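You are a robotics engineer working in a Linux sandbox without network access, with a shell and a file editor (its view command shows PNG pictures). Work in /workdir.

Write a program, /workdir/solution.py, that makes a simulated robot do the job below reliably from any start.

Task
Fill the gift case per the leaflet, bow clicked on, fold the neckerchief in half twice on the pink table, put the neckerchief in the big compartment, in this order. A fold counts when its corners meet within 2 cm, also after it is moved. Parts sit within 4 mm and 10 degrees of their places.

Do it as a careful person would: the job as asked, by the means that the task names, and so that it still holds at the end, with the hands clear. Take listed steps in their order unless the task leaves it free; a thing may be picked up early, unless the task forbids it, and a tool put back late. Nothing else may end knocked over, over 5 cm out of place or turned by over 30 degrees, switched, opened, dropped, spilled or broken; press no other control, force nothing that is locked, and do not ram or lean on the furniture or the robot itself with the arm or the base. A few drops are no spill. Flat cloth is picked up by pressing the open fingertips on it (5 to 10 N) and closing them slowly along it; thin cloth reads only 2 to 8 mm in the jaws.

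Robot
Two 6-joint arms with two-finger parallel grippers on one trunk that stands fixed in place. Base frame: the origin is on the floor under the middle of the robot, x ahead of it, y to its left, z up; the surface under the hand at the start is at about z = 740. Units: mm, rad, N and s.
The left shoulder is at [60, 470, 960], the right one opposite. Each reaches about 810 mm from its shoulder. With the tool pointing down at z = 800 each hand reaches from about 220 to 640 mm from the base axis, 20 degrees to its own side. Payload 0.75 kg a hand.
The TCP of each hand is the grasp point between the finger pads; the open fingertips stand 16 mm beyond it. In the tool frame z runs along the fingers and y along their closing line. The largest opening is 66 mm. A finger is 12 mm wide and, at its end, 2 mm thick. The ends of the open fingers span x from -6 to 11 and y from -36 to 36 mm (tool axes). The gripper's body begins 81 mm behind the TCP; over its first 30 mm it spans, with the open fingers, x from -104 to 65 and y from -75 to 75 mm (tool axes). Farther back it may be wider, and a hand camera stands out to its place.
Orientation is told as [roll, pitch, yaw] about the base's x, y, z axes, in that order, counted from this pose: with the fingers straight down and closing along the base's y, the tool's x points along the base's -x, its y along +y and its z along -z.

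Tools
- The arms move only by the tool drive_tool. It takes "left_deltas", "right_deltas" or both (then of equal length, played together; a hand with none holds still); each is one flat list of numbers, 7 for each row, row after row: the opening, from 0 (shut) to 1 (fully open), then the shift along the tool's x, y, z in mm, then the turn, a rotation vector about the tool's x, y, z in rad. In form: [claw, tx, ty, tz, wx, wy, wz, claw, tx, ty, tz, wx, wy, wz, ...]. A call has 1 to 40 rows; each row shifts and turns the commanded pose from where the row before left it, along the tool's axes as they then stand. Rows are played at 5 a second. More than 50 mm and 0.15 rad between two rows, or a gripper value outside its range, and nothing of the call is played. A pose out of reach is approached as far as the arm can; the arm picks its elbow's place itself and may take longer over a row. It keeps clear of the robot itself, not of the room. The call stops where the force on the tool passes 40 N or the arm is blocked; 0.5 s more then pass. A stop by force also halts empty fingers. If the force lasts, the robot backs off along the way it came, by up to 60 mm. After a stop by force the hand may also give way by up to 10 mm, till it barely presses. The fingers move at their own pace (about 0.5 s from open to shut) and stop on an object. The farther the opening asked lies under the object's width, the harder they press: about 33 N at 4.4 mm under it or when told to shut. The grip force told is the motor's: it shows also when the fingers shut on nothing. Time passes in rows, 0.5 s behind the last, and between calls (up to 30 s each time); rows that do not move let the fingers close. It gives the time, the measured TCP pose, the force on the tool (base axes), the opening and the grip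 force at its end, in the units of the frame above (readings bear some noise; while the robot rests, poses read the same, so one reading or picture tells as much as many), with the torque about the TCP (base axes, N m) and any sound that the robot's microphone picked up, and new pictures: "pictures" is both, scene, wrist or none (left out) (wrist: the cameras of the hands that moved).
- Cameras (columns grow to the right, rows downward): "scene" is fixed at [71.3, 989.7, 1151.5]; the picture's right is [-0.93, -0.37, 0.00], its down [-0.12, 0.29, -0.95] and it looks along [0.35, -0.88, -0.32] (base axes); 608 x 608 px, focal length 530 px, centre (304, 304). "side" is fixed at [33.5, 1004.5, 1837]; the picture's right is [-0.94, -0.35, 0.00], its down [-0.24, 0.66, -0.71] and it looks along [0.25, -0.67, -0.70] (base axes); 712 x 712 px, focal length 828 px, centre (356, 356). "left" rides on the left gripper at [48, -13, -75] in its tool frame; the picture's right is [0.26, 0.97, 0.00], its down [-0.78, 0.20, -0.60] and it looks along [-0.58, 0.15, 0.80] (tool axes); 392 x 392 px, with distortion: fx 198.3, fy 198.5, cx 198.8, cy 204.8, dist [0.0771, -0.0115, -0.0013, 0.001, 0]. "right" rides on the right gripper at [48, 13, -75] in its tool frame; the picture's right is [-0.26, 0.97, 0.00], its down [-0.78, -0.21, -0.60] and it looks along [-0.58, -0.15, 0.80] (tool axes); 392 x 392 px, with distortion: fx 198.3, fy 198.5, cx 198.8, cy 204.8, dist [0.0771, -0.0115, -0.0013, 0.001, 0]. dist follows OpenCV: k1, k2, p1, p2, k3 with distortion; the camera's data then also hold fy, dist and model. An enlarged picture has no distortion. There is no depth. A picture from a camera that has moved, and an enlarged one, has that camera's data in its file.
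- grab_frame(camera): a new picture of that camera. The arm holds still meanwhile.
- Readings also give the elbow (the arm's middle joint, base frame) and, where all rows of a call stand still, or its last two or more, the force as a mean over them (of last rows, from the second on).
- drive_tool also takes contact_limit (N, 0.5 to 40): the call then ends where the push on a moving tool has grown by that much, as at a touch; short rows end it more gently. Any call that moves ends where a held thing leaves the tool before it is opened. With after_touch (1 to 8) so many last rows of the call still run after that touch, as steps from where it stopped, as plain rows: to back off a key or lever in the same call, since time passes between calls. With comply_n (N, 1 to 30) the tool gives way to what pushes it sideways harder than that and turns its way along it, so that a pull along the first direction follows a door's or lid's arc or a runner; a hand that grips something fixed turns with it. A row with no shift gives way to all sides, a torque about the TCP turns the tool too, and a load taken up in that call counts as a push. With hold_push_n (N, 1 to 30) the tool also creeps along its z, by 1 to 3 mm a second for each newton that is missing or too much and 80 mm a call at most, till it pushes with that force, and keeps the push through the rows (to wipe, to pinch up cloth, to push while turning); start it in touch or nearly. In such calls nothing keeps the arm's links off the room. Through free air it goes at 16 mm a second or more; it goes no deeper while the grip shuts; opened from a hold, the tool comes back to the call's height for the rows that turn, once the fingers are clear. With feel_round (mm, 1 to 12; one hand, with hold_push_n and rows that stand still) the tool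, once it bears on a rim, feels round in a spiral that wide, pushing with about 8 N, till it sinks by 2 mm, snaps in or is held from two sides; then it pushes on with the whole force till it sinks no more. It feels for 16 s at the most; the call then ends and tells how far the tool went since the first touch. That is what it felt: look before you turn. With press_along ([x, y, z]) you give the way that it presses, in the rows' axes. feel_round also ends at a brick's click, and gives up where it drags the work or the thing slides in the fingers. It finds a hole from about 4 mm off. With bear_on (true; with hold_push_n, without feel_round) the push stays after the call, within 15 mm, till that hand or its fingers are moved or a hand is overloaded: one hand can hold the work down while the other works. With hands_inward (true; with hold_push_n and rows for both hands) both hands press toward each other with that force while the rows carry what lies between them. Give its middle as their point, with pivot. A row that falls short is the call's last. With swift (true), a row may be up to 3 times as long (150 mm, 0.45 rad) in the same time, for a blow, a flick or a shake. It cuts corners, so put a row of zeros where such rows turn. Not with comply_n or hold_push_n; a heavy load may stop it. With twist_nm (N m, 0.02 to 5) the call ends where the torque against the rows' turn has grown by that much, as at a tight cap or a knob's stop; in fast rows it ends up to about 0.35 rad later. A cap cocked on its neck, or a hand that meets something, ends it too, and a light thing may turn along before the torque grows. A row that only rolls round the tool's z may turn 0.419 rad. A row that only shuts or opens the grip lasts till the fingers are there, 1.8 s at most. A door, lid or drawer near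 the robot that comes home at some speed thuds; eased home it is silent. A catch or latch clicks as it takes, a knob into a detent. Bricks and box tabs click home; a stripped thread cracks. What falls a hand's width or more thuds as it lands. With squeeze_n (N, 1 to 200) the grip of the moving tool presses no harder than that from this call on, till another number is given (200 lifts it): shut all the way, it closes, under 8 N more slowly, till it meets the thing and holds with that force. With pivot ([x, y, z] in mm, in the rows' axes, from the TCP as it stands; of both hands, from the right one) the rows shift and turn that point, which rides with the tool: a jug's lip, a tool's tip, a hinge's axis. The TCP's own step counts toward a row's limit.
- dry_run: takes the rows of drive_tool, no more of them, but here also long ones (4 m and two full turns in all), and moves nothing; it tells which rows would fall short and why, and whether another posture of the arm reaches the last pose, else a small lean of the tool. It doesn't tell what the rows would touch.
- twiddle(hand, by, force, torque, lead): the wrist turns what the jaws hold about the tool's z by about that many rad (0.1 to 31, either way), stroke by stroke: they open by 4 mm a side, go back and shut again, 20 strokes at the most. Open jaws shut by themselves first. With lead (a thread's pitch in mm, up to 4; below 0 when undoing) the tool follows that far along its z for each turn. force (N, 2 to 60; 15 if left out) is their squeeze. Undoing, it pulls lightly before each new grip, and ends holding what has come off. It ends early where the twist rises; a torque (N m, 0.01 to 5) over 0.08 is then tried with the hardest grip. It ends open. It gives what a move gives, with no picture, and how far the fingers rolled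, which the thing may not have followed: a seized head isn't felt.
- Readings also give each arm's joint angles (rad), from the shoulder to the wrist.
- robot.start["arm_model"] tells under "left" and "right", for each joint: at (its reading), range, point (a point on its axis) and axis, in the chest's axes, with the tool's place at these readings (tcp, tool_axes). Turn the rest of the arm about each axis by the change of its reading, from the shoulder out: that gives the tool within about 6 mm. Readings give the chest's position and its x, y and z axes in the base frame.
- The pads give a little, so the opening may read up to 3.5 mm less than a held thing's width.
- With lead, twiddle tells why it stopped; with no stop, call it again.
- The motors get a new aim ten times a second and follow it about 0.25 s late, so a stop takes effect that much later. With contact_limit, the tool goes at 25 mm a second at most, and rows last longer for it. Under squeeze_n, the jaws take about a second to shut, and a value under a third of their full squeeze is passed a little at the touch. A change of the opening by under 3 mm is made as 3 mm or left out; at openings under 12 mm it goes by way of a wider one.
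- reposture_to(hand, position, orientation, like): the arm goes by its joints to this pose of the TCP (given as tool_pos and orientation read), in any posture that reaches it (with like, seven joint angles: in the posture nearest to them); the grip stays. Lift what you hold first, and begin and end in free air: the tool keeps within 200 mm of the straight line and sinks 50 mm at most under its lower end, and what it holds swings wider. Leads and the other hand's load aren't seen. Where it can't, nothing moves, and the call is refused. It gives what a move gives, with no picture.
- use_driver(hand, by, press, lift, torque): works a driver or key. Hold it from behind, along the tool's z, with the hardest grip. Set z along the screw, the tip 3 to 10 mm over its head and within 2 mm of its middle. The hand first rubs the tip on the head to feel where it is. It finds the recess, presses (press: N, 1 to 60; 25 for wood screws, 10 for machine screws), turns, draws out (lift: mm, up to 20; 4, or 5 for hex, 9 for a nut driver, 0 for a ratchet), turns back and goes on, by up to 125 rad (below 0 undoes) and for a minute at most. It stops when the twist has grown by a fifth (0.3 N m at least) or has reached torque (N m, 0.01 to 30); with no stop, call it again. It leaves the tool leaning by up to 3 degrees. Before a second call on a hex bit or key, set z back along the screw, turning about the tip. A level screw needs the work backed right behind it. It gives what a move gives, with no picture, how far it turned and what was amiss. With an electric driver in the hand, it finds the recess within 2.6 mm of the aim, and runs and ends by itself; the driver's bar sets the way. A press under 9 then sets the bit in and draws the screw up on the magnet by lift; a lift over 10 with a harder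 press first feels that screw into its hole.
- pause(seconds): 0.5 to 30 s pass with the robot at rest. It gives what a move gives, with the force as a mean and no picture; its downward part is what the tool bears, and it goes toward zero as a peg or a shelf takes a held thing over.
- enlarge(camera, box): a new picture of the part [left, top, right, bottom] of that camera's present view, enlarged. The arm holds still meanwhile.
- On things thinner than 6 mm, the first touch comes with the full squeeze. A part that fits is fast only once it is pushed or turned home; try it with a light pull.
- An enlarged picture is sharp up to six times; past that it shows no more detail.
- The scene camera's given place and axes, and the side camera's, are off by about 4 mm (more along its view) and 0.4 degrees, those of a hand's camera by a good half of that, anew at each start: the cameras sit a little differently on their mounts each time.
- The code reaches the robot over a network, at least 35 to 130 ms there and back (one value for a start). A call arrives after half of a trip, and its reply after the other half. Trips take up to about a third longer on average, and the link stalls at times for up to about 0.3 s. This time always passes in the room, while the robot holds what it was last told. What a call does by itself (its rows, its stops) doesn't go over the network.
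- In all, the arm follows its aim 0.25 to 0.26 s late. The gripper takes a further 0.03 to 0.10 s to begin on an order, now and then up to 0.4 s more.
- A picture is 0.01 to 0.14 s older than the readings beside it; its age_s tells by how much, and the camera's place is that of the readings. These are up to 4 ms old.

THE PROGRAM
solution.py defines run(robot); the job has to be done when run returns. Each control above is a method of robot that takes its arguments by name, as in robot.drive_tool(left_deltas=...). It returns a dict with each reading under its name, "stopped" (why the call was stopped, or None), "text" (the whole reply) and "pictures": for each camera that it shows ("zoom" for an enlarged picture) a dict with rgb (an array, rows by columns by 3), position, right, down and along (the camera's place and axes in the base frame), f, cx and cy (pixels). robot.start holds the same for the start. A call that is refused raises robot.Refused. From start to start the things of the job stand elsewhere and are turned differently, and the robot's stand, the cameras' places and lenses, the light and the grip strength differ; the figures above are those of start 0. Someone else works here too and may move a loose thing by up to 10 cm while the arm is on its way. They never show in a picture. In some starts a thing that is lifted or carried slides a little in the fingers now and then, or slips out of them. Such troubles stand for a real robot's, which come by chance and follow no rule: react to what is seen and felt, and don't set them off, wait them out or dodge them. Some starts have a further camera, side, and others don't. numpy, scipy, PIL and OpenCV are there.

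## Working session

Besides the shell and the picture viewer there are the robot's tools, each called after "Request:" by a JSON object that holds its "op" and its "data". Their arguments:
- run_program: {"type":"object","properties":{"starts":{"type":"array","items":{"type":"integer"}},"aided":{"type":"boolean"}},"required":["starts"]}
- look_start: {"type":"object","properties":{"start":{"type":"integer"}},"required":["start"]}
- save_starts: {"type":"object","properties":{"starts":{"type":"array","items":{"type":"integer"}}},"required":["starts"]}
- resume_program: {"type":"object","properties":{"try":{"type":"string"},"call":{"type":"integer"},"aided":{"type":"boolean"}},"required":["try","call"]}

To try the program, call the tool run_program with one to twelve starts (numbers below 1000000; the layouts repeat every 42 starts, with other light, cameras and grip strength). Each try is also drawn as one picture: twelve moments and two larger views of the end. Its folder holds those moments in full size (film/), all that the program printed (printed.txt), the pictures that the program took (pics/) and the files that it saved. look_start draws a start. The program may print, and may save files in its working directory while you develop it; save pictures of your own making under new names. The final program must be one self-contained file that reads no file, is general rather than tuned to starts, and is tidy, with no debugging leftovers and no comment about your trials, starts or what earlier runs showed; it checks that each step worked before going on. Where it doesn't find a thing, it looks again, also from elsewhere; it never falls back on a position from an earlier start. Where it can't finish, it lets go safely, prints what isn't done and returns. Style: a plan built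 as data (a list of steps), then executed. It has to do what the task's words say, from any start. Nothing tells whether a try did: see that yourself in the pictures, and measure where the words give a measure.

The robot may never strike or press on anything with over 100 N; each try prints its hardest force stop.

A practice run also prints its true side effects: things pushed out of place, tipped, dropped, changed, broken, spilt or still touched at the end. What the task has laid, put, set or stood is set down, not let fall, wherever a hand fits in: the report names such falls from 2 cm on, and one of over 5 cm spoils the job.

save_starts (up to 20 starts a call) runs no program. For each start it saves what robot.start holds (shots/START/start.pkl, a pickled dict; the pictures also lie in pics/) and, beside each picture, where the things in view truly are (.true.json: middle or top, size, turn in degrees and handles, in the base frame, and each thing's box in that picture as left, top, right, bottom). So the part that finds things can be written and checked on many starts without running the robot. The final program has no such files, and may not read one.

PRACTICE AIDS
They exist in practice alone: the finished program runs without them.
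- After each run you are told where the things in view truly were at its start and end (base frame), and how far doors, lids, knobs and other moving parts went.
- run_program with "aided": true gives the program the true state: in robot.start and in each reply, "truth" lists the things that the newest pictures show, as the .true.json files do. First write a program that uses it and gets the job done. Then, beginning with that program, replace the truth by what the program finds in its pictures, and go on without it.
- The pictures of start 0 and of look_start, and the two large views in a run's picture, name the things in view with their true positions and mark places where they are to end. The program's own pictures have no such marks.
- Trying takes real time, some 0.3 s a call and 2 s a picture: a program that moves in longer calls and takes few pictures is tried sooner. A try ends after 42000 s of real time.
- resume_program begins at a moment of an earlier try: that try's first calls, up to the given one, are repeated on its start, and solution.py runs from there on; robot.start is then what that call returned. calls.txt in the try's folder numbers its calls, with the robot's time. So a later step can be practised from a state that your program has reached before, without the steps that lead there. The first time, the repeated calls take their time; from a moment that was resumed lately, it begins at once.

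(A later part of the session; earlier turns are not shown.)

```bash
cd /workdir && wc -l src/* && cat src/s8_parts.py
```

```text
   221 src/dev.py
   125 src/s1_geometry.py
   154 src/s2_shapes.py
   125 src/s3_belief.py
   319 src/s4_vision.py
   147 src/s5_arm.py
   130 src/s6_world.py
    92 src/s7_routes.py
   162 src/s8_parts.py
   347 src/s9_assembly.py
   109 src/sa_sight.py
   189 src/sb_cloth.py
   217 src/sc_folding.py
    60 src/sz_plan.py
  2397 total


# ---------------------------------------------------------------------------------------------
# The parts and how they are found
# ---------------------------------------------------------------------------------------------

QUARTER = np.pi / 2


def spins(count, span=2 * np.pi):
    return np.arange(count) * span / count


class Kind:
    """A sort of part.  It is held across its y axis, with the fingertips at the grip.

    A plate that lies flat is first taken by its edges: (width, turn of the hand, places along its x).
    """

    def __init__(self, name, shape, colour, symmetry, width, grip, squeeze, rocking=0.002, edges=None, fall=QUARTER):
        self.name, self.shape, self.colour, self.symmetry = name, shape, colour, symmetry
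        self.width, self.grip, self.squeeze, self.edges = width, grip, squeeze, edges
        self.slip = np.array([1, 0.05 + 5 * rocking, 1, rocking, 0.025 + rocking, rocking])
        self.standing, self.lying = (raised(turn, -apply(turn, shape.points)[:, 2].min())
                                     for turn in (np.eye(4), frame(turn=(fall, 0, 0))))

    def lies_flat(self, pose):
        return bool(self.edges) and abs(pose[2, 1]) > 0.85

    def width_in(self, held):
        """How wide the part is between the fingers, given its pose in the hand."""
        return self.edges[0] if self.lies_flat(held) else self.width


LONG = Kind("long divider", LONG_DIVIDER, "ply", 2, 5, (22, 0, 2), 30, edges=(38, 0, (65, -65, 75, -75, 85, -85)))
SHORT = Kind("short divider", SHORT_DIVIDER, "ply", 2, 4, (0, 0, 2), 30, edges=(53, QUARTER, (0,)))
GREETING = Kind("greeting card", CARD, "card", 2, 2, (0, 0, 3), 30, edges=(50, QUARTER, (0,)))
SOAP = Kind("soap box", Shape([(centred(38, 38, 78), "green")]), "green", 4, 38, (0, 0, 15), 12)
INCENSE = Kind("incense box", Shape([(centred(38, 38, 78), "blue")]), "blue", 4, 38, (0, 0, 15), 12)
ROSE = Kind("rose water bottle", bottle("rose", "gold"), "rose", 24, 24.8, (0, 0, 25), 25)
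AMBER = Kind("amber oil bottle", bottle("amber", "black"), "amber", 24, 24.8, (0, 0, 25), 25)
RIBBON = Kind("red bow", BOW, "red", 8, 38, (0, 0, -5), 25, rocking=0.04, fall=0.84)


# Fingertip places (ahead of the case, aside from it, height) and turns of the hand.
LOOKOUTS = ((-50, 40, 930, -0.2), (-120, -10, 865, -1.5), (40, 210, 980, -1.6), (50, 420, 990, -1.5),
            (-130, 250, 920, -1.0), (-60, 260, 980, 0.4))


def look_round(world, arm):
    """Views of this arm's half of the table; the case and the fingers in them calibrate the arm."""
    sign, case, views = np.sign(SHOULDERS[arm.side][1]), world.case.pose(), []
    make_way(world, arm)
    arm.grip = FULL_OPENING
    for x, y, z, yaw in LOOKOUTS:
        travel(world, arm, within_reach(arm, hand_at((case[0, 3] + x, case[1, 3] + sign * y, z), sign * yaw)))
        view = world.picture(arm.side)
        world.track(world.case, [view], np.zeros(6))
        world.fit([view], arm.hand)
        views.append(view.keep())
    return views


def find_case(world):
    views = [world.first_views[name] for name in world.fixed_cameras + list(world.arms)]
    world.case = world.add("gift case", CASE)
    facing_leaflet = np.radians(np.arange(-80, 81, 10))
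    for _ in range(2):
        candidates = TableMap(views).find(CASE, ["cream", "wood"], np.eye(4), facing_leaflet, 2)
        if world.identify(world.case, views[:-2], candidates * 3, on_table(20, 0.12)):
            return
        for arm in world.arms.values():
            park(world, arm)
        views = [world.picture(name) for name in world.fixed_cameras + list(world.arms)]
    raise Trouble("the gift case is not to be seen")


def free_slots(world, part):
    """The rack slots that the part can stand in, as (rack, pose in it)."""
    row = (-54, -18, 18, 54)
    shape, offsets = {LONG: (LONG_RACK, [0]), SHORT: (SHORT_RACK, row), GREETING: (SHORT_RACK, row)}.get(part.kind, (0, ()))
    taken = [other.pose() for other in world.parts if other is not part and other in world.things]
    slots = [(rack, frame((0, y, FLOOR - part.shape.low[2]))) for rack in world.racks if rack.shape is shape for y in offsets]
    return [(rack, pose) for rack, pose in slots if all(norm((rack.pose() @ pose - other)[:3, 3]) > 15 for other in taken)]


def colour_share(world, views, part, pose):
    """How much of the part's colour shows where it would be seen at that pose."""
    seen = []
    for view in views:
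        outline = Outline(view, part.shape, pose, world.scene(part) + view.arms, 60)
        if len(outline):
            inside = outline.pixels - 1.8 * outline.normals
            seen += list(view.chance(inside[None], part.kind.colour, "table")[0])
    return np.sum(seen) / (len(seen) + 10)


def over_case(world, pose):
    return (abs(inv(world.case.pose()) @ pose)[:2, 3] < CASE.high[:2]).all()


def find_part(world, part, table):
    """Searches the racks and the whole table top."""
    kind = part.kind
    taken = [other.pose()[:3, 3] for other in world.parts if other is not part and other in world.things]
    racked = [rack.pose() @ pose for rack, pose in free_slots(world, part)]
    racked = [(colour_share(world, table.views, part, pose) - 0.2, pose) for pose in racked]
    if racked and world.identify(part, table.views, [max(racked, key=lambda entry: entry[0])], on_table(1, 0.01)):
        return True
    loose = table.find(kind.shape, [kind.colour], kind.standing, spins(36 // kind.symmetry, 2 * np.pi / kind.symmetry))
    if kind.symmetry in (4, 8):
        loose += [(score, pose @ yawed(np.pi / kind.symmetry)) for score, pose in loose[:1]]
    loose += [(0.8 * score, pose) for score, pose in table.find(kind.shape, [kind.colour], kind.lying, spins(36), 6)]
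    loose = [(score, raised(pose, FLOOR * over_case(world, pose))) for score, pose in loose
             if all(norm(pose[:2, 3] - place[:2]) > 20 for place in taken)]
    return world.identify(part, table.views, loose, on_table(5, 0.3 if kind.symmetry == 4 else 0.12))


def survey(world):
    world.racks, world.parts, world.things = [], [], []
    find_case(world)
    views = [world.first_views[name] for name in world.fixed_cameras]
    for side in ("right", "left"):
        views += look_round(world, world.arms[side])
    views[:len(world.fixed_cameras)] = [world.picture(name) for name in world.fixed_cameras]
    take_stock(world, views)


def search_for_parts(world):
    """Looks round again for the parts that have gone missing."""
    for side in ("left", "right"):
        missing = [part for part in world.parts if part not in world.things]
        if missing:
            views = look_round(world, world.arms[side]) + [world.picture(name) for name in world.fixed_cameras]
            table = TableMap(views, world.scene()[2:])
            for part in missing:
                find_part(world, part, table)


def take_stock(world, views):
    table = TableMap(views, world.scene()[2:])
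    for name, shape, colour, yaws, spread in (("leaflet", LEAFLET, "paper", np.radians(np.arange(-40, 41, 4)), 15),
                                              ("long rack", LONG_RACK, "rack", spins(18, np.pi), 6),
                                              ("short rack", SHORT_RACK, "rack", spins(18, np.pi), 6),
                                              ("neckerchief", CLOTH, "purple", spins(15, QUARTER), 8)):
        node = world.add(name, shape)
        if shape is CLOTH:
            world.cloth, node.layers = node, 1
        candidates = table.find(LEAFLET_FOOT if shape is LEAFLET else shape, [colour], np.eye(4), yaws)
        if not world.identify(node, views, candidates, on_table(spread, 0.08)):
            note("MISSING", name)  # DEV
            continue
        if colour == "rack":
            world.racks.append(node)
        table = TableMap(views, world.scene()[2:])
        node.loosen(on_table(0.5, 0.003))
    for kind in (SOAP, INCENSE, ROSE, AMBER, RIBBON, SHORT, SHORT, SHORT, GREETING, LONG):
        part = world.add(kind.name, kind.shape)
        part.kind, part.place = kind, None
        world.parts.append(part)
        find_part(world, part, table)
    compare(world)  # DEV
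```

```bash
cd /workdir && cat src/s6_world.py
```

```text
# ---------------------------------------------------------------------------------------------
# The workplace as the robot knows it
# ---------------------------------------------------------------------------------------------

def surface_points(shape, spacing):
    """Points along all edges of a shape."""
    starts, ends = shape.points[shape.edges[:, 0]], shape.points[shape.edges[:, 1]]
    points = np.vstack([np.linspace(a, b, int(norm(b - a) / spacing) + 2) for a, b in zip(starts, ends)])
    return points[np.unique((points / (spacing / 2)).round(), axis=0, return_index=True)[1]]


ARM_POINTS = {link: surface_points(ARM_SHAPES[link], 18) for link in (3, 5)}
FINGER_POINTS = surface_points(fingers(20), 9)


def hand_at(tip, yaw, lean=0.0, towards=None):
    """A tool pose by its fingertips' place; with lean they point out along the heading towards."""
    towards = yaw if towards is None else towards
    return frame(tip, (0, 0, towards)) @ frame(turn=(0, -lean, 0)) @ yawed(yaw - towards) @ TOOL_DOWN @ frame(-FINGERTIP)


class World:
    def __init__(self, robot):
        self.robot, self.belief, self.dice = robot, Belief(), np.random.default_rng(0)
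        self.arms = {side: Arm(robot, self.belief, side) for side in SHOULDERS}
        self.cameras, self.balances, self.first_views = {}, {}, {}
        self.case, self.cloth, self.racks, self.parts, self.things = None, None, [], [], []
        for name, picture in robot.start["pictures"].items():
            self.add_camera(name, picture)
        self.fixed_cameras = [name for name in self.cameras if name not in self.arms]

    def add_camera(self, name, picture):
        axes = Rotation.from_matrix(np.array([picture[key] for key in ("right", "down", "along")]).T)
        pose = frame(picture["position"], axes.as_rotvec())
        if name in self.arms:
            tool = self.arms[name].tool
            camera = Node(self.belief, tool, inv(tool.pose()) @ pose, (2.5, 2, 3.5, 0.004, 0.004, 0.004), name=name)
        else:
            camera = Node(self.belief, None, pose, (6, 6, 6, 0.006, 0.006, 0.006), name=name)
        view = View(picture, camera)
        pixels = view.project(block(np.arange(230, 700, 10), np.arange(-450, 450, 10), [TABLE_Z]))
        colours = sample(view.rgb, pixels[view.shows(pixels)][None])[0]
        pink = (abs(tint(colours) - COLOURS["table"][0]) < (0.13, 0.18, 0.6)).all(1)
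        self.cameras[name] = camera
        self.balances[name] = TABLE_RGB / np.median(colours[pink], 0) if pink.sum() > 50 else np.ones(3)
        self.first_views[name] = View(picture, camera, self.balances[name], self.arm_shapes())

    def other(self, arm):
        return next(other for other in self.arms.values() if other is not arm)

    def add(self, name, shape):
        return Node(self.belief, None, np.eye(4), np.zeros(6), shape, name)

    def forget(self, node):
        self.things = [thing for thing in self.things if thing is not node]

    def scene(self, without=None):
        """The things on the table and the furniture, as (shape, pose)."""
        return [(TABLE, np.eye(4)), (STAND, np.eye(4))] + [(node.shape, node.pose()) for node in self.things
                                                           if node is not without]

    def arm_shapes(self):
        return [entry for arm in self.arms.values() for entry in arm.shapes()]

    def develop(self, name, picture):
        """A view in which the known things have their usual brightness."""
        view = View(picture, self.cameras[name], self.balances[name], self.arm_shapes())
        pixels = view.grid(24)
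        colours, tints = cast(view, self.scene() + view.arms, pixels)[3], sample(view.tints, pixels[None])[0]
        excess = [0.0] * 10
        for colour, weight in (("table", 4), ("cream", 2), ("rack", 1), ("wood", 1), ("purple", 1)):
            misses = tints[colours == colour] - COLOURS[colour][0]
            excess += list(misses[norm(misses[:, :2], axis=1) < 0.12, 2]) * weight
        return View(picture, view.camera, self.balances[name] * np.exp(-1.1 * np.median(excess)), view.arms)

    def picture(self, name, points=None):
        """A new view from a camera, enlarged round the given points; None if it can't show them."""
        camera, whole = self.cameras[name], self.first_views[name]
        if points is None:
            return self.develop(name, self.robot.grab_frame(camera=name)["pictures"][name])
        pixels = whole.project(apply(whole.pose @ inv(camera.pose()), points))
        if not whole.shows(pixels).any():
            return None
        pixels = np.clip(pixels, 0, whole.size)
        width = int(np.clip(np.ptp(pixels, axis=0).max() * 1.1 + 16, whole.size[0] / 6, whole.size.min()))
        corner = np.clip((pixels.min(0) + pixels.max(0) - width) / 2, 0, whole.size - width).astype(int)
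        reply = self.robot.enlarge(camera=name, box=[*corner.tolist(), *(corner + width).tolist()])
        return self.develop(name, reply["pictures"]["zoom"])

    def pictures(self, arm, points=None):
        views = [self.picture(name, points) for name in self.fixed_cameras + [arm.side]]
        return [view for view in views if view]

    def fit(self, views, node, need=0.5):
        return fit(views, node, self.scene(node), self.dice, need)

    def choose(self, node, views, guesses, enough=np.inf):
        """Keeps the best confirmed of the guesses (bonus, pose or None for the present one, spread)."""
        before = best = (UNSEEN + 0.08, self.belief.mean, self.belief.cov, node.parent, node.anchor)
        for bonus, pose, spread in guesses:
            self.belief.mean, self.belief.cov = before[1].copy(), before[2].copy()
            node.parent, node.anchor = before[3:]
            if pose is None:
                node.loosen(spread)
            else:
                node.put(None, pose, spread)
            share = self.fit(views, node, 0)
            note("candidate", node.name, node.pose()[:3, 3], bonus, share)  # DEV
            if share > UNSEEN and bonus + share > best[0]:
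                best = (bonus + share, self.belief.mean, self.belief.cov, node.parent, node.anchor)
            if best[0] > enough:
                break
        _, self.belief.mean, self.belief.cov, node.parent, node.anchor = best
        return best is not before

    def identify(self, node, views, candidates, spread):
        """Puts the node at one of the candidates (score, pose), if the views confirm it."""
        least = max([0.04] + [0.5 * score for score, _ in candidates])
        guesses = [(0.5 * score - 0.05, pose, spread) for score, pose in candidates if score > least]
        found = self.choose(node, views, guesses)
        if found and node not in self.things:
            self.things.append(node)
        return found

    def track(self, node, views, spread, scales=(1, 4, 4, 12)):
        """Measures a node again that has likely moved by the spread, but maybe by much more."""
        return self.choose(node, views, [(-0.03 * np.log(scale), None, np.multiply(spread, scale))
                                         for scale in scales], 0.7)
```

```bash
cd /workdir && cat src/s7_routes.py src/s9_assembly.py
```

```text
# ---------------------------------------------------------------------------------------------
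# Finding a way
# ---------------------------------------------------------------------------------------------

class Room:
    """What one arm has to keep clear of."""

    def __init__(self, world, arm, ignore=(), alone=False):
        self.arm = arm
        solids = [(shape, np.eye(4)) for shape in (TABLE, STAND) if shape not in ignore]
        solids += [(node.shape, node.pose()) for node in world.things if node not in ignore and node is not arm.held]
        if not alone:
            solids += world.other(arm).shapes()
        self.solids = [(shape, inv(pose)) for shape, pose in solids]

    def gap(self, points, enough=30.0):
        gap = enough
        for shape, inverse in self.solids:
            local = apply(inverse, points)
            local = local[((local > shape.low - gap) & (local < shape.high + gap)).all(1)]
            if len(local):
                gap = min(gap, shape.distances(local).min())
        return gap

    def arm_gap(self, pose):
        frames = link_frames(self.arm.side, joints_for(self.arm.side, pose))
        return self.gap(np.vstack([apply(frames[link], points) for link, points in ARM_POINTS.items()]))


def finger_points(opening):
    return FINGER_POINTS + np.sign(FINGER_POINTS) * (0, opening / 2 - 10, 0)


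def within_reach(arm, pose):
    """The pose, shifted level towards or away from the shoulder as little as it takes."""
    outwards = unit((pose[:3, 3] - LINKS[5, 2] * pose[:3, 2] - SHOULDERS[arm.side]) * (1, 1, 0))
    for shift in sorted(range(-400, 200, 5), key=abs):
        if arm.reaches(frame(outwards * shift) @ pose):
            return frame(outwards * shift) @ pose
    raise Trouble("out of reach")


def route(arm, goal, load, height, tuck):
    """Poses that lift the load to the height, swing it over, tucked in by so many mm, and lower it."""
    def lifted(pose):
        return raised(pose, max(0, TABLE_Z + height - apply(pose, load)[:, 2].min()))

    start = arm.pose()
    ends = [within_reach(arm, lifted(pose)) for pose in (start, goal)]
    first, last = (joints_for(arm.side, pose) for pose in ends)
    count = int(max(norm(ends[1][:3, 3] - ends[0][:3, 3]) / 35, abs(last - first).max() / 0.13, tuck / 12)) + 1
    swing = []
    for share in np.arange(1, count) / count:
        pose = link_frames(arm.side, first + (last - first) * share)[-1]
        inwards = unit((SHOULDERS[arm.side] - pose[:3, 3]) * (1, 1, 0))
        swing.append(within_reach(arm, lifted(frame(inwards * tuck * np.sin(np.pi * share)) @ pose)))
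    return line(start, ends[0], 22) + swing + ends[1:] + line(ends[1], goal, 18)


def travel(world, arm, goal):
    """Takes the hand to the goal, over and round whatever is in the way."""
    room, load = Room(world, arm), finger_points(max(arm.grip, arm.tool.opening))
    if arm.held:
        load = np.r_[load, apply(arm.held.local(), surface_points(arm.held.shape, 12))]

    def clearance(pose):
        return min(room.gap(apply(pose, load)), room.arm_gap(pose))

    wanted, routes = min(14, clearance(arm.pose()) - 1, clearance(goal) - 1), []
    lowest = 0 if norm((goal - arm.pose())[:2, 3]) < 20 else 62
    for tuck, height in itertools.product((0, 70, 140), (lowest, 90, 118, 170)):
        poses = route(arm, goal, load, height, tuck)
        routes.append((min(map(clearance, poses)), poses))
        if routes[-1][0] >= wanted:
            break
    gap, poses = max(routes, key=lambda entry: entry[0])
    if gap < min(wanted, 3) - 2:
        raise Trouble("no free way for the arm")
    arm.follow([arm.tool.readings_at(pose) for pose in poses])


def park(world, arm):
    rest = hand_at(SHOULDERS[arm.side] * (1, 1.25, 1) + (250, 0, 0), 0)
    if norm(arm.pose()[:3, 3] - rest[:3, 3]) > 60:
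        travel(world, arm, rest)


def make_way(world, arm):
    if not world.other(arm).held:
        park(world, world.other(arm))


# ---------------------------------------------------------------------------------------------
# Filling the case
# ---------------------------------------------------------------------------------------------

class Place:
    """Where a part belongs in the case, or rests in another holder.

    The way in leads through the given offsets from there, with the hand stirring by so many mm
    along x and y.
    """

    def __init__(self, local, way, stir=(0, 0), clicks=False, holder=None):
        self.local, self.way = local, np.array(way, float)
        self.stir, self.clicks, self.holder, self.height = stir, clicks, holder, way[0][2] + 5

    def pose(self, world, offset=(0, 0, 0)):
        return (self.holder or world.case).pose() @ frame(offset) @ self.local

    def offsets(self):
        pace = 0.5 if any(self.stir) else 4.0
        steps = np.vstack([np.linspace(a, b, int((a - b)[2] / pace) + 2)[1:] for a, b in zip(self.way, self.way[1:])])
        angles = np.arange(len(steps) - 2)
        steps[:-2, :2] += np.c_[np.cos(angles), np.sin(angles)] * self.stir
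        return steps


def strain(arm, pose, lift):
    """How awkward a pose is for the arm; infinite if it, or the pose so much higher, is out of reach."""
    lean = np.arccos(np.clip(-pose[2, 2], -1, 1))
    if lean > 1.25:
        return np.inf
    leeway = arm.leeway(pose)
    if leeway < 0.04 or not arm.reaches(raised(pose, lift)):
        return np.inf
    return lean + 0.05 / leeway + abs(arm.tool.readings_at(pose)) @ (0, 0, 0, 0.1, 0, 0.08)


def best_turn(room, kind, pose, grasp, slack, lift):
    """Of the tool poses that the part's symmetry allows for a grasp: (cost, pose) of the best."""
    options = [pose @ yawed(angle) @ grasp for angle in spins(kind.symmetry)]
    best, points = (np.inf, None), finger_points(kind.width_in(inv(grasp)) + slack)
    for cost, option in sorted(((strain(room.arm, o, lift), o) for o in options), key=lambda entry: entry[0]):
        if cost >= best[0]:
            break
        gap = min(room.gap(apply(option, points), 15), room.arm_gap(option) - 6)
        if gap > 1 and cost + 2 / gap < best[0]:
            best = cost + 2 / gap, option
    return best


def plan_grasp(world, part, goal, lift):
    """The best (arm, tool pose) to take a part so that it can be set down at the goal."""
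    kind, start, best = part.kind, part.pose(), (np.inf, None, None)
    for arm in [arm for arm in world.arms.values() if not arm.held]:
        room, later = (Room(world, arm, [part], alone) for alone in (not world.other(arm).held, True))
        for tilt in np.radians(sorted(range(-150, 151, 5), key=abs)):
            grasp = hand_at(kind.grip, 0, -tilt)
            leans = [np.arccos(np.clip(-(pose @ grasp)[2, 2], -1, 1)) for pose in (start, goal) if pose[2, 2] > 0.9]
            if sum(leans) < best[0]:
                setting = best_turn(later, kind, goal, grasp, 8, lift)[0]
                if setting < best[0]:
                    taking, pose = best_turn(room, kind, start, grasp, 18, 25)
                    if setting + taking < best[0]:
                        best = setting + taking, arm, pose
    note("PLAN", part.name, best[0])  # DEV
    return best[1:]


def plan_edge_grasp(world, part):
    """The best (arm, tool pose) to take a plate that lies flat."""
    kind, options = part.kind, [(np.inf, None, None)]
    for arm in world.arms.values():
        room = Room(world, arm, [part, TABLE], alone=True)
        for x, flip, lean in itertools.product(kind.edges[2], spins(2), np.linspace(-0.6, 0.6, 9)):
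            grasp = inv(kind.lying) @ on_top(hand_at((x, 0, 0), kind.edges[1] + flip, lean), 2)
            cost, pose = best_turn(room, kind, part.pose(), grasp, 18, 25)
            options.append((cost, arm, pose))
    return min(options, key=lambda option: option[0])[1:]


def around(node, margin):
    low, high = node.shape.low - margin, node.shape.high + margin
    return apply(node.pose(), block(*zip(low, high)))


def sight_landmarks(world, arm, views):
    """Brings the case, and with it the arm's calibration, up to date."""
    world.track(world.case, views, on_table(0.8, 0.006))
    for node in world.racks + [part for part in world.parts if part.place and part.kind in (LONG, SHORT)]:
        world.fit(views, node, 0.55)
    if not arm.held:
        world.fit([view for view in views if view.camera.name == arm.side], arm.hand, 0.55)


def check_loose_parts(world, views):
    """Finds those parts again that have been moved."""
    gone = [part for part in world.parts if part in world.things and not part.parent
            and world.fit(views, part, np.inf) < UNSEEN - 0.05]
    if gone:
        note("GONE", [part.name for part in gone])  # DEV
        for part in gone:
            world.forget(part)
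        table = TableMap(views, world.scene()[2:])
        for part in gone:
            find_part(world, part, table)


def take(world, part, arm, pose):
    """Picks the part up with the hand at that pose, or takes it over from the other hand."""
    if arm is None:
        raise Trouble("no way to grasp it")
    note("take", part.name, arm.side, np.degrees(joints_for(arm.side, pose)), np.degrees(np.arccos(-pose[2, 2])))  # DEV
    kind, grasp, giver = part.kind, inv(part.pose()) @ pose, world.other(arm)
    width, back = kind.width_in(inv(grasp)), unit(UP - pose[2, 1] * pose[:3, 1])
    clear = ((apply(part.pose(), part.shape.points) - apply(pose, FINGERTIP)) @ back).max() + 14
    make_way(world, arm)
    arm.grip = min(width + 18, FULL_OPENING)
    travel(world, arm, within_reach(arm, frame(back * max(clear + 25, TABLE_Z + 135 - pose[2, 3])) @ pose))
    views = world.pictures(arm)
    sight_landmarks(world, arm, views)
    check_loose_parts(world, views)
    if part not in world.things or norm((part.pose() @ grasp - pose)[:3, 3]) > 8:
        raise Trouble("it has been moved")
    travel(world, arm, within_reach(arm, frame(back * clear) @ pose))
    views = world.pictures(arm, around(part, 25))
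    sight_landmarks(world, arm, views)
    if not world.track(part, views, (1.5, 1.5, 1.5, 0.03, 0.03, 0.02) if giver.held else on_table(2, 0.05)):
        world.forget(part)
        raise Trouble("it is not where it was")
    compare(world, [part.name])  # DEV
    if norm(turn_of(inv(pose) @ part.pose() @ grasp)) > 0.2 or norm((part.pose() @ grasp - pose)[:3, 3]) > 10:
        raise Trouble("it has been moved")
    pose = part.pose() @ grasp
    arm.settle(frame(back * (clear - 9)) @ pose, 1.6)
    arm.settle(pose, 1.5, height=1.5)
    if kind.lies_flat(part.pose()):
        arm.move(raised(pose, -3), step=3)
        arm.push(-3 * UP)
    arm.set_grip(0, squeeze_n=kind.squeeze)
    note("gripped", arm.tool.opening, arm.squeeze, arm.force)  # DEV
    if abs(arm.tool.opening - width + 1) > 4.5 or arm.tool.opening < 0.3:
        arm.set_grip(min(width + 18, FULL_OPENING))
        arm.move(within_reach(arm, frame(back * clear) @ pose))
        raise Trouble("the fingers missed it")
    held = inv(grasp)
    held[[0, 2], 3] = (inv(arm.pose()) @ part.pose())[[0, 2], 3]
    part.put(arm.tool, held, kind.slip + (0.5, 0.25, 0.5, 0.013, 0.015, 0.013))
    part.place, arm.held = None, part
    if giver.held:
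        giver.held = None
        giver.set_grip(FULL_OPENING)
        giver.move(giver.pose() @ frame((0, 0, -50)))
        park(world, giver)
    else:
        arm.move(raised(arm.pose(), 20))


def hold_out(world, arm):
    """Turns a plate that is held by its edges half way up, so that the other hand can take it by its faces."""
    grasp = inv(arm.held.local())

    def cost(pose):
        return strain(arm, pose @ grasp, 40) + sum(strain(world.other(arm), pose @ hand_at((0, 0, 0), yaw), 40)
                                                   for yaw in spins(2))

    offers = [frame((340, 0, TABLE_Z + 160), (0, 0, yaw)) @ frame(turn=(roll, 0, 0))
              for yaw in spins(18) for roll in (0.78, -0.78)]
    travel(world, arm, min(offers, key=cost) @ grasp)


def sight_held(world, arm, place):
    """Measures the held part and its place together."""
    part = arm.held
    views = world.pictures(arm, np.r_[around(part, 5), apply(place.pose(world), centred(70, 70, 30))])
    sight_landmarks(world, arm, views)
    if arm.tool.opening < 0.3 or not world.track(part, views, part.kind.slip):
        raise Trouble("it is not in the hand")
    note("held", world.belief.mean[part.slots] * [1, 1, 1, 57, 57, 57])  # DEV
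    compare(world, [part.name])  # DEV


def misfit(world, part, place):
    """How far the part is off its place: (shift, angle)."""
    pose = inv(place.pose(world)) @ part.pose()
    turns = spins(120 if part.kind.symmetry > 8 else part.kind.symmetry)
    return place.local[:3, :3] @ pose[:3, 3], min(norm(turn_of(yawed(angle) @ pose)) for angle in turns)


def insert(world, arm, place):
    """One try at leading the held part into its place; tells whether it is in."""
    part, kind = arm.held, arm.held.kind
    pose = best_turn(Room(world, arm), kind, place.pose(world), inv(part.local()), 8, place.height)[1]
    if pose is None:
        raise Trouble("its place is out of reach")
    spin = inv(place.pose(world)) @ pose @ part.local()

    def tool_at(*offset):
        return place.pose(world, offset) @ spin @ inv(part.local())

    def height():
        return misfit(world, part, place)[0][2]

    travel(world, arm, within_reach(arm, tool_at(0, 0, place.height + 6)))
    sight_held(world, arm, place)
    arm.settle(tool_at(*place.way[0]), point=part.local()[:3, 3])
    arm.heard = ""
    arm.follow([arm.tool.readings_at(tool_at(*offset)) for offset in place.offsets()])
    note("entered", (arm.pose() - tool_at(*place.way[-1]))[:3, 3], arm.force)  # DEV
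    entered = height() < place.way[-1, 2] + 4.5
    if entered:
        sight_held(world, arm, place)
        shift, angle = misfit(world, part, place)
        note("misfit", shift, np.degrees(angle))  # DEV
        if any(place.stir):
            entered = norm(shift[:2]) < 3 and shift[2] < place.way[-1, 2] + 5 and angle * part.shape.radius < 4
        else:
            arm.settle(tool_at(0, 0, 3), 1.0, part.local()[:3, 3])
    if entered:
        arm.move(tool_at(0, 0, -1.5), step=4)
        note("down", (arm.pose() - tool_at(0, 0, 0))[:3, 3], arm.force, arm.heard)  # DEV
        entered = height() < 4
    if place.clicks:
        for force in (10, 16, 22, 28, 34):
            if entered and not arm.heard:
                arm.push(-force * UP)
                note("push", force, height(), arm.force, arm.heard)  # DEV
        entered = bool(arm.heard)
        arm.move(raised(arm.pose(), 0.5))
    if not entered:
        note("RETRY", part.name)  # DEV
        arm.move(within_reach(arm, raised(arm.pose(), place.height - height())), step=5)
    return entered


def withdraw(arm, opening, height):
    """Opens the fingers and draws them straight up, till their tips are at that height."""
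    arm.set_grip(min(opening, FULL_OPENING))
    arm.move(within_reach(arm, raised(arm.pose(), max(0, height - apply(arm.pose(), FINGER_POINTS)[:, 2].min()))))


def seat(world, arm, place):
    """Sets the held part into the place, lets go and measures where it has ended; in doubt, from a second spot too."""
    part, spread = arm.held, (1.5, 1.5, 1.5, 0.02, 0.02, 0.02)
    if not any(insert(world, arm, place) for _ in range(5)):
        raise Trouble("it does not go in")
    width, arm.held = part.kind.width_in(part.local()), None
    part.put(None, part.pose(), spread)
    withdraw(arm, width + 9, around(part, 0)[:, 2].max() + 15)
    parent, released = None if place.holder else world.case, part.pose()
    for _ in range(2):
        views = world.pictures(arm, around(part, 30))
        sight_landmarks(world, arm, views)
        part.put(parent, inv(parent.pose()) @ released if parent else released, np.zeros(6))
        seen = world.track(part, views, spread)
        shift, angle = misfit(world, part, place)
        note("SEATED", part.name[:5], seen, shift, np.degrees(angle), "true", true_misfit(part, place))  # DEV
        if seen and norm(shift) < 3.3 and angle < 0.13:
            part.place = parent and place
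            return
        arm.grip = FULL_OPENING
        travel(world, arm, within_reach(arm, raised(arm.pose(), 30) @ yawed(-0.5 * np.sign(arm.tool.joints[5]))))
    if not seen:
        world.forget(part)


def resting_places(world, arm):
    """Free rack slots and spots on the table where the held part could be set down."""
    part, room = arm.held, Room(world, arm, alone=True)
    for rack, pose in free_slots(world, part):
        yield Place(pose, [(0, 0, 16), (0, 0, 5)], (1.5, 1.5), holder=rack)
    ground = world.add("table", None)
    circle = turned([(r, TABLE_Z + 14) for r in np.arange(0, part.shape.high[0] + 60, 15)])
    spots = block(np.arange(290, 560, 20), world.case.pose()[1, 3] + np.arange(-300, 460, 20), [0])
    for spot in sorted(spots, key=lambda spot: abs(norm((spot - SHOULDERS[arm.side])[:2]) - 430)):
        if room.gap(circle + spot) > 10:
            for stance, yaw in itertools.product((part.kind.standing, raised(part.kind.lying, 3)), spins(16)):
                yield Place(frame(spot + TABLE_Z * UP, (0, 0, yaw)) @ stance, [(0, 0, 16), (0, 0, 9)], holder=ground)


def let_go(world):
    """Sets down what the hands hold, and takes them clear."""
    put_cloth_down(world)
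    for arm in world.arms.values():
        part = arm.held
        if part and arm.tool.opening < max(0.3, part.kind.width_in(part.local()) - 6):
            world.forget(part)
            part = arm.held = None
        if part:
            make_way(world, arm)
            room = Room(world, arm)
            place = next((place for place in resting_places(world, arm)
                          if best_turn(room, part.kind, place.pose(world), inv(part.local()), 8, 30)[0] < 3), None)
            if place is None:
                raise Trouble("there is no room to set it down")
            seat(world, arm, place)
        elif arm.tip()[2] < TABLE_Z + 105:
            withdraw(arm, arm.tool.opening + 10, TABLE_Z + 110)
        if not arm.in_step and not arm.held:
            arm.resync()


def fit_part(world, kind, place):
    """Fetches a part of that kind and sets it into the place."""
    parts = [part for part in world.parts if part.kind is kind and not part.place]
    if not any(part in world.things for part in parts):
        search_for_parts(world)
    parts = [part for part in parts if part in world.things]
    if not parts:
        raise Trouble("it is not to be seen")
    part = min(parts, key=lambda part: norm(misfit(world, part, place)[0]))
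    if kind.lies_flat(part.pose()):
        arm, pose = plan_edge_grasp(world, part)
        take(world, part, arm, pose)
        hold_out(world, arm)
    arm, pose = plan_grasp(world, part, place.pose(world), place.height)
    take(world, part, arm, pose)
    seat(world, arm, place)
    if not part.place:
        raise Trouble("it does not sit right")


def draw_case_near(world):
    """Where the clip is at the very end of the arm's reach, pulls the case up to 3 cm nearer."""
    card, case = next(part for part in world.parts if part.kind is GREETING), world.case.pose()
    arm = min(world.arms.values(), key=lambda a: norm(card.pose()[:3, 3] - SHOULDERS[a.side]))
    excess = norm((apply(case, (PIN_X, CLIP_Y, 0)) - arm.tool.mount.pose()[:3, 3])[:2]) - 655
    handle = np.array([-112, 103.5 * np.sign(SHOULDERS[arm.side][1]), 0])
    room, hull = Room(world, arm, [world.case], alone=True), surface_points(CASE, 15) + (0, 0, 10)
    pulls = [unit(handle) * length for length in (30, 24, 18, 12) if length < excess]
    pulls = [pull for pull in pulls if room.gap(apply(case, hull + pull)) > 7]
    grasp = hand_at(handle + (0, 0, 22), 0)
    if not pulls or not arm.reaches(case @ grasp) or room.gap(apply(case @ grasp, finger_points(24))) < 4:
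        return
    make_way(world, arm)
    arm.grip = 24
    travel(world, arm, raised(case @ grasp, 30))
    arm.settle(raised(case @ grasp, 20), 2.0)
    arm.move(case @ grasp)
    arm.set_grip(0, squeeze_n=30)
    arm.move(case @ frame(pulls[0]) @ inv(case) @ arm.pose(), step=4)
    world.case.anchor = world.case.anchor @ frame(pulls[0])
    arm.set_grip(18)
    arm.move(raised(arm.pose(), 60))
    world.track(world.case, world.pictures(arm, around(world.case, 20)), on_table(4, 0.03))
    note("PULLED", inv(case) @ world.case.pose()[:, 3])  # DEV
```

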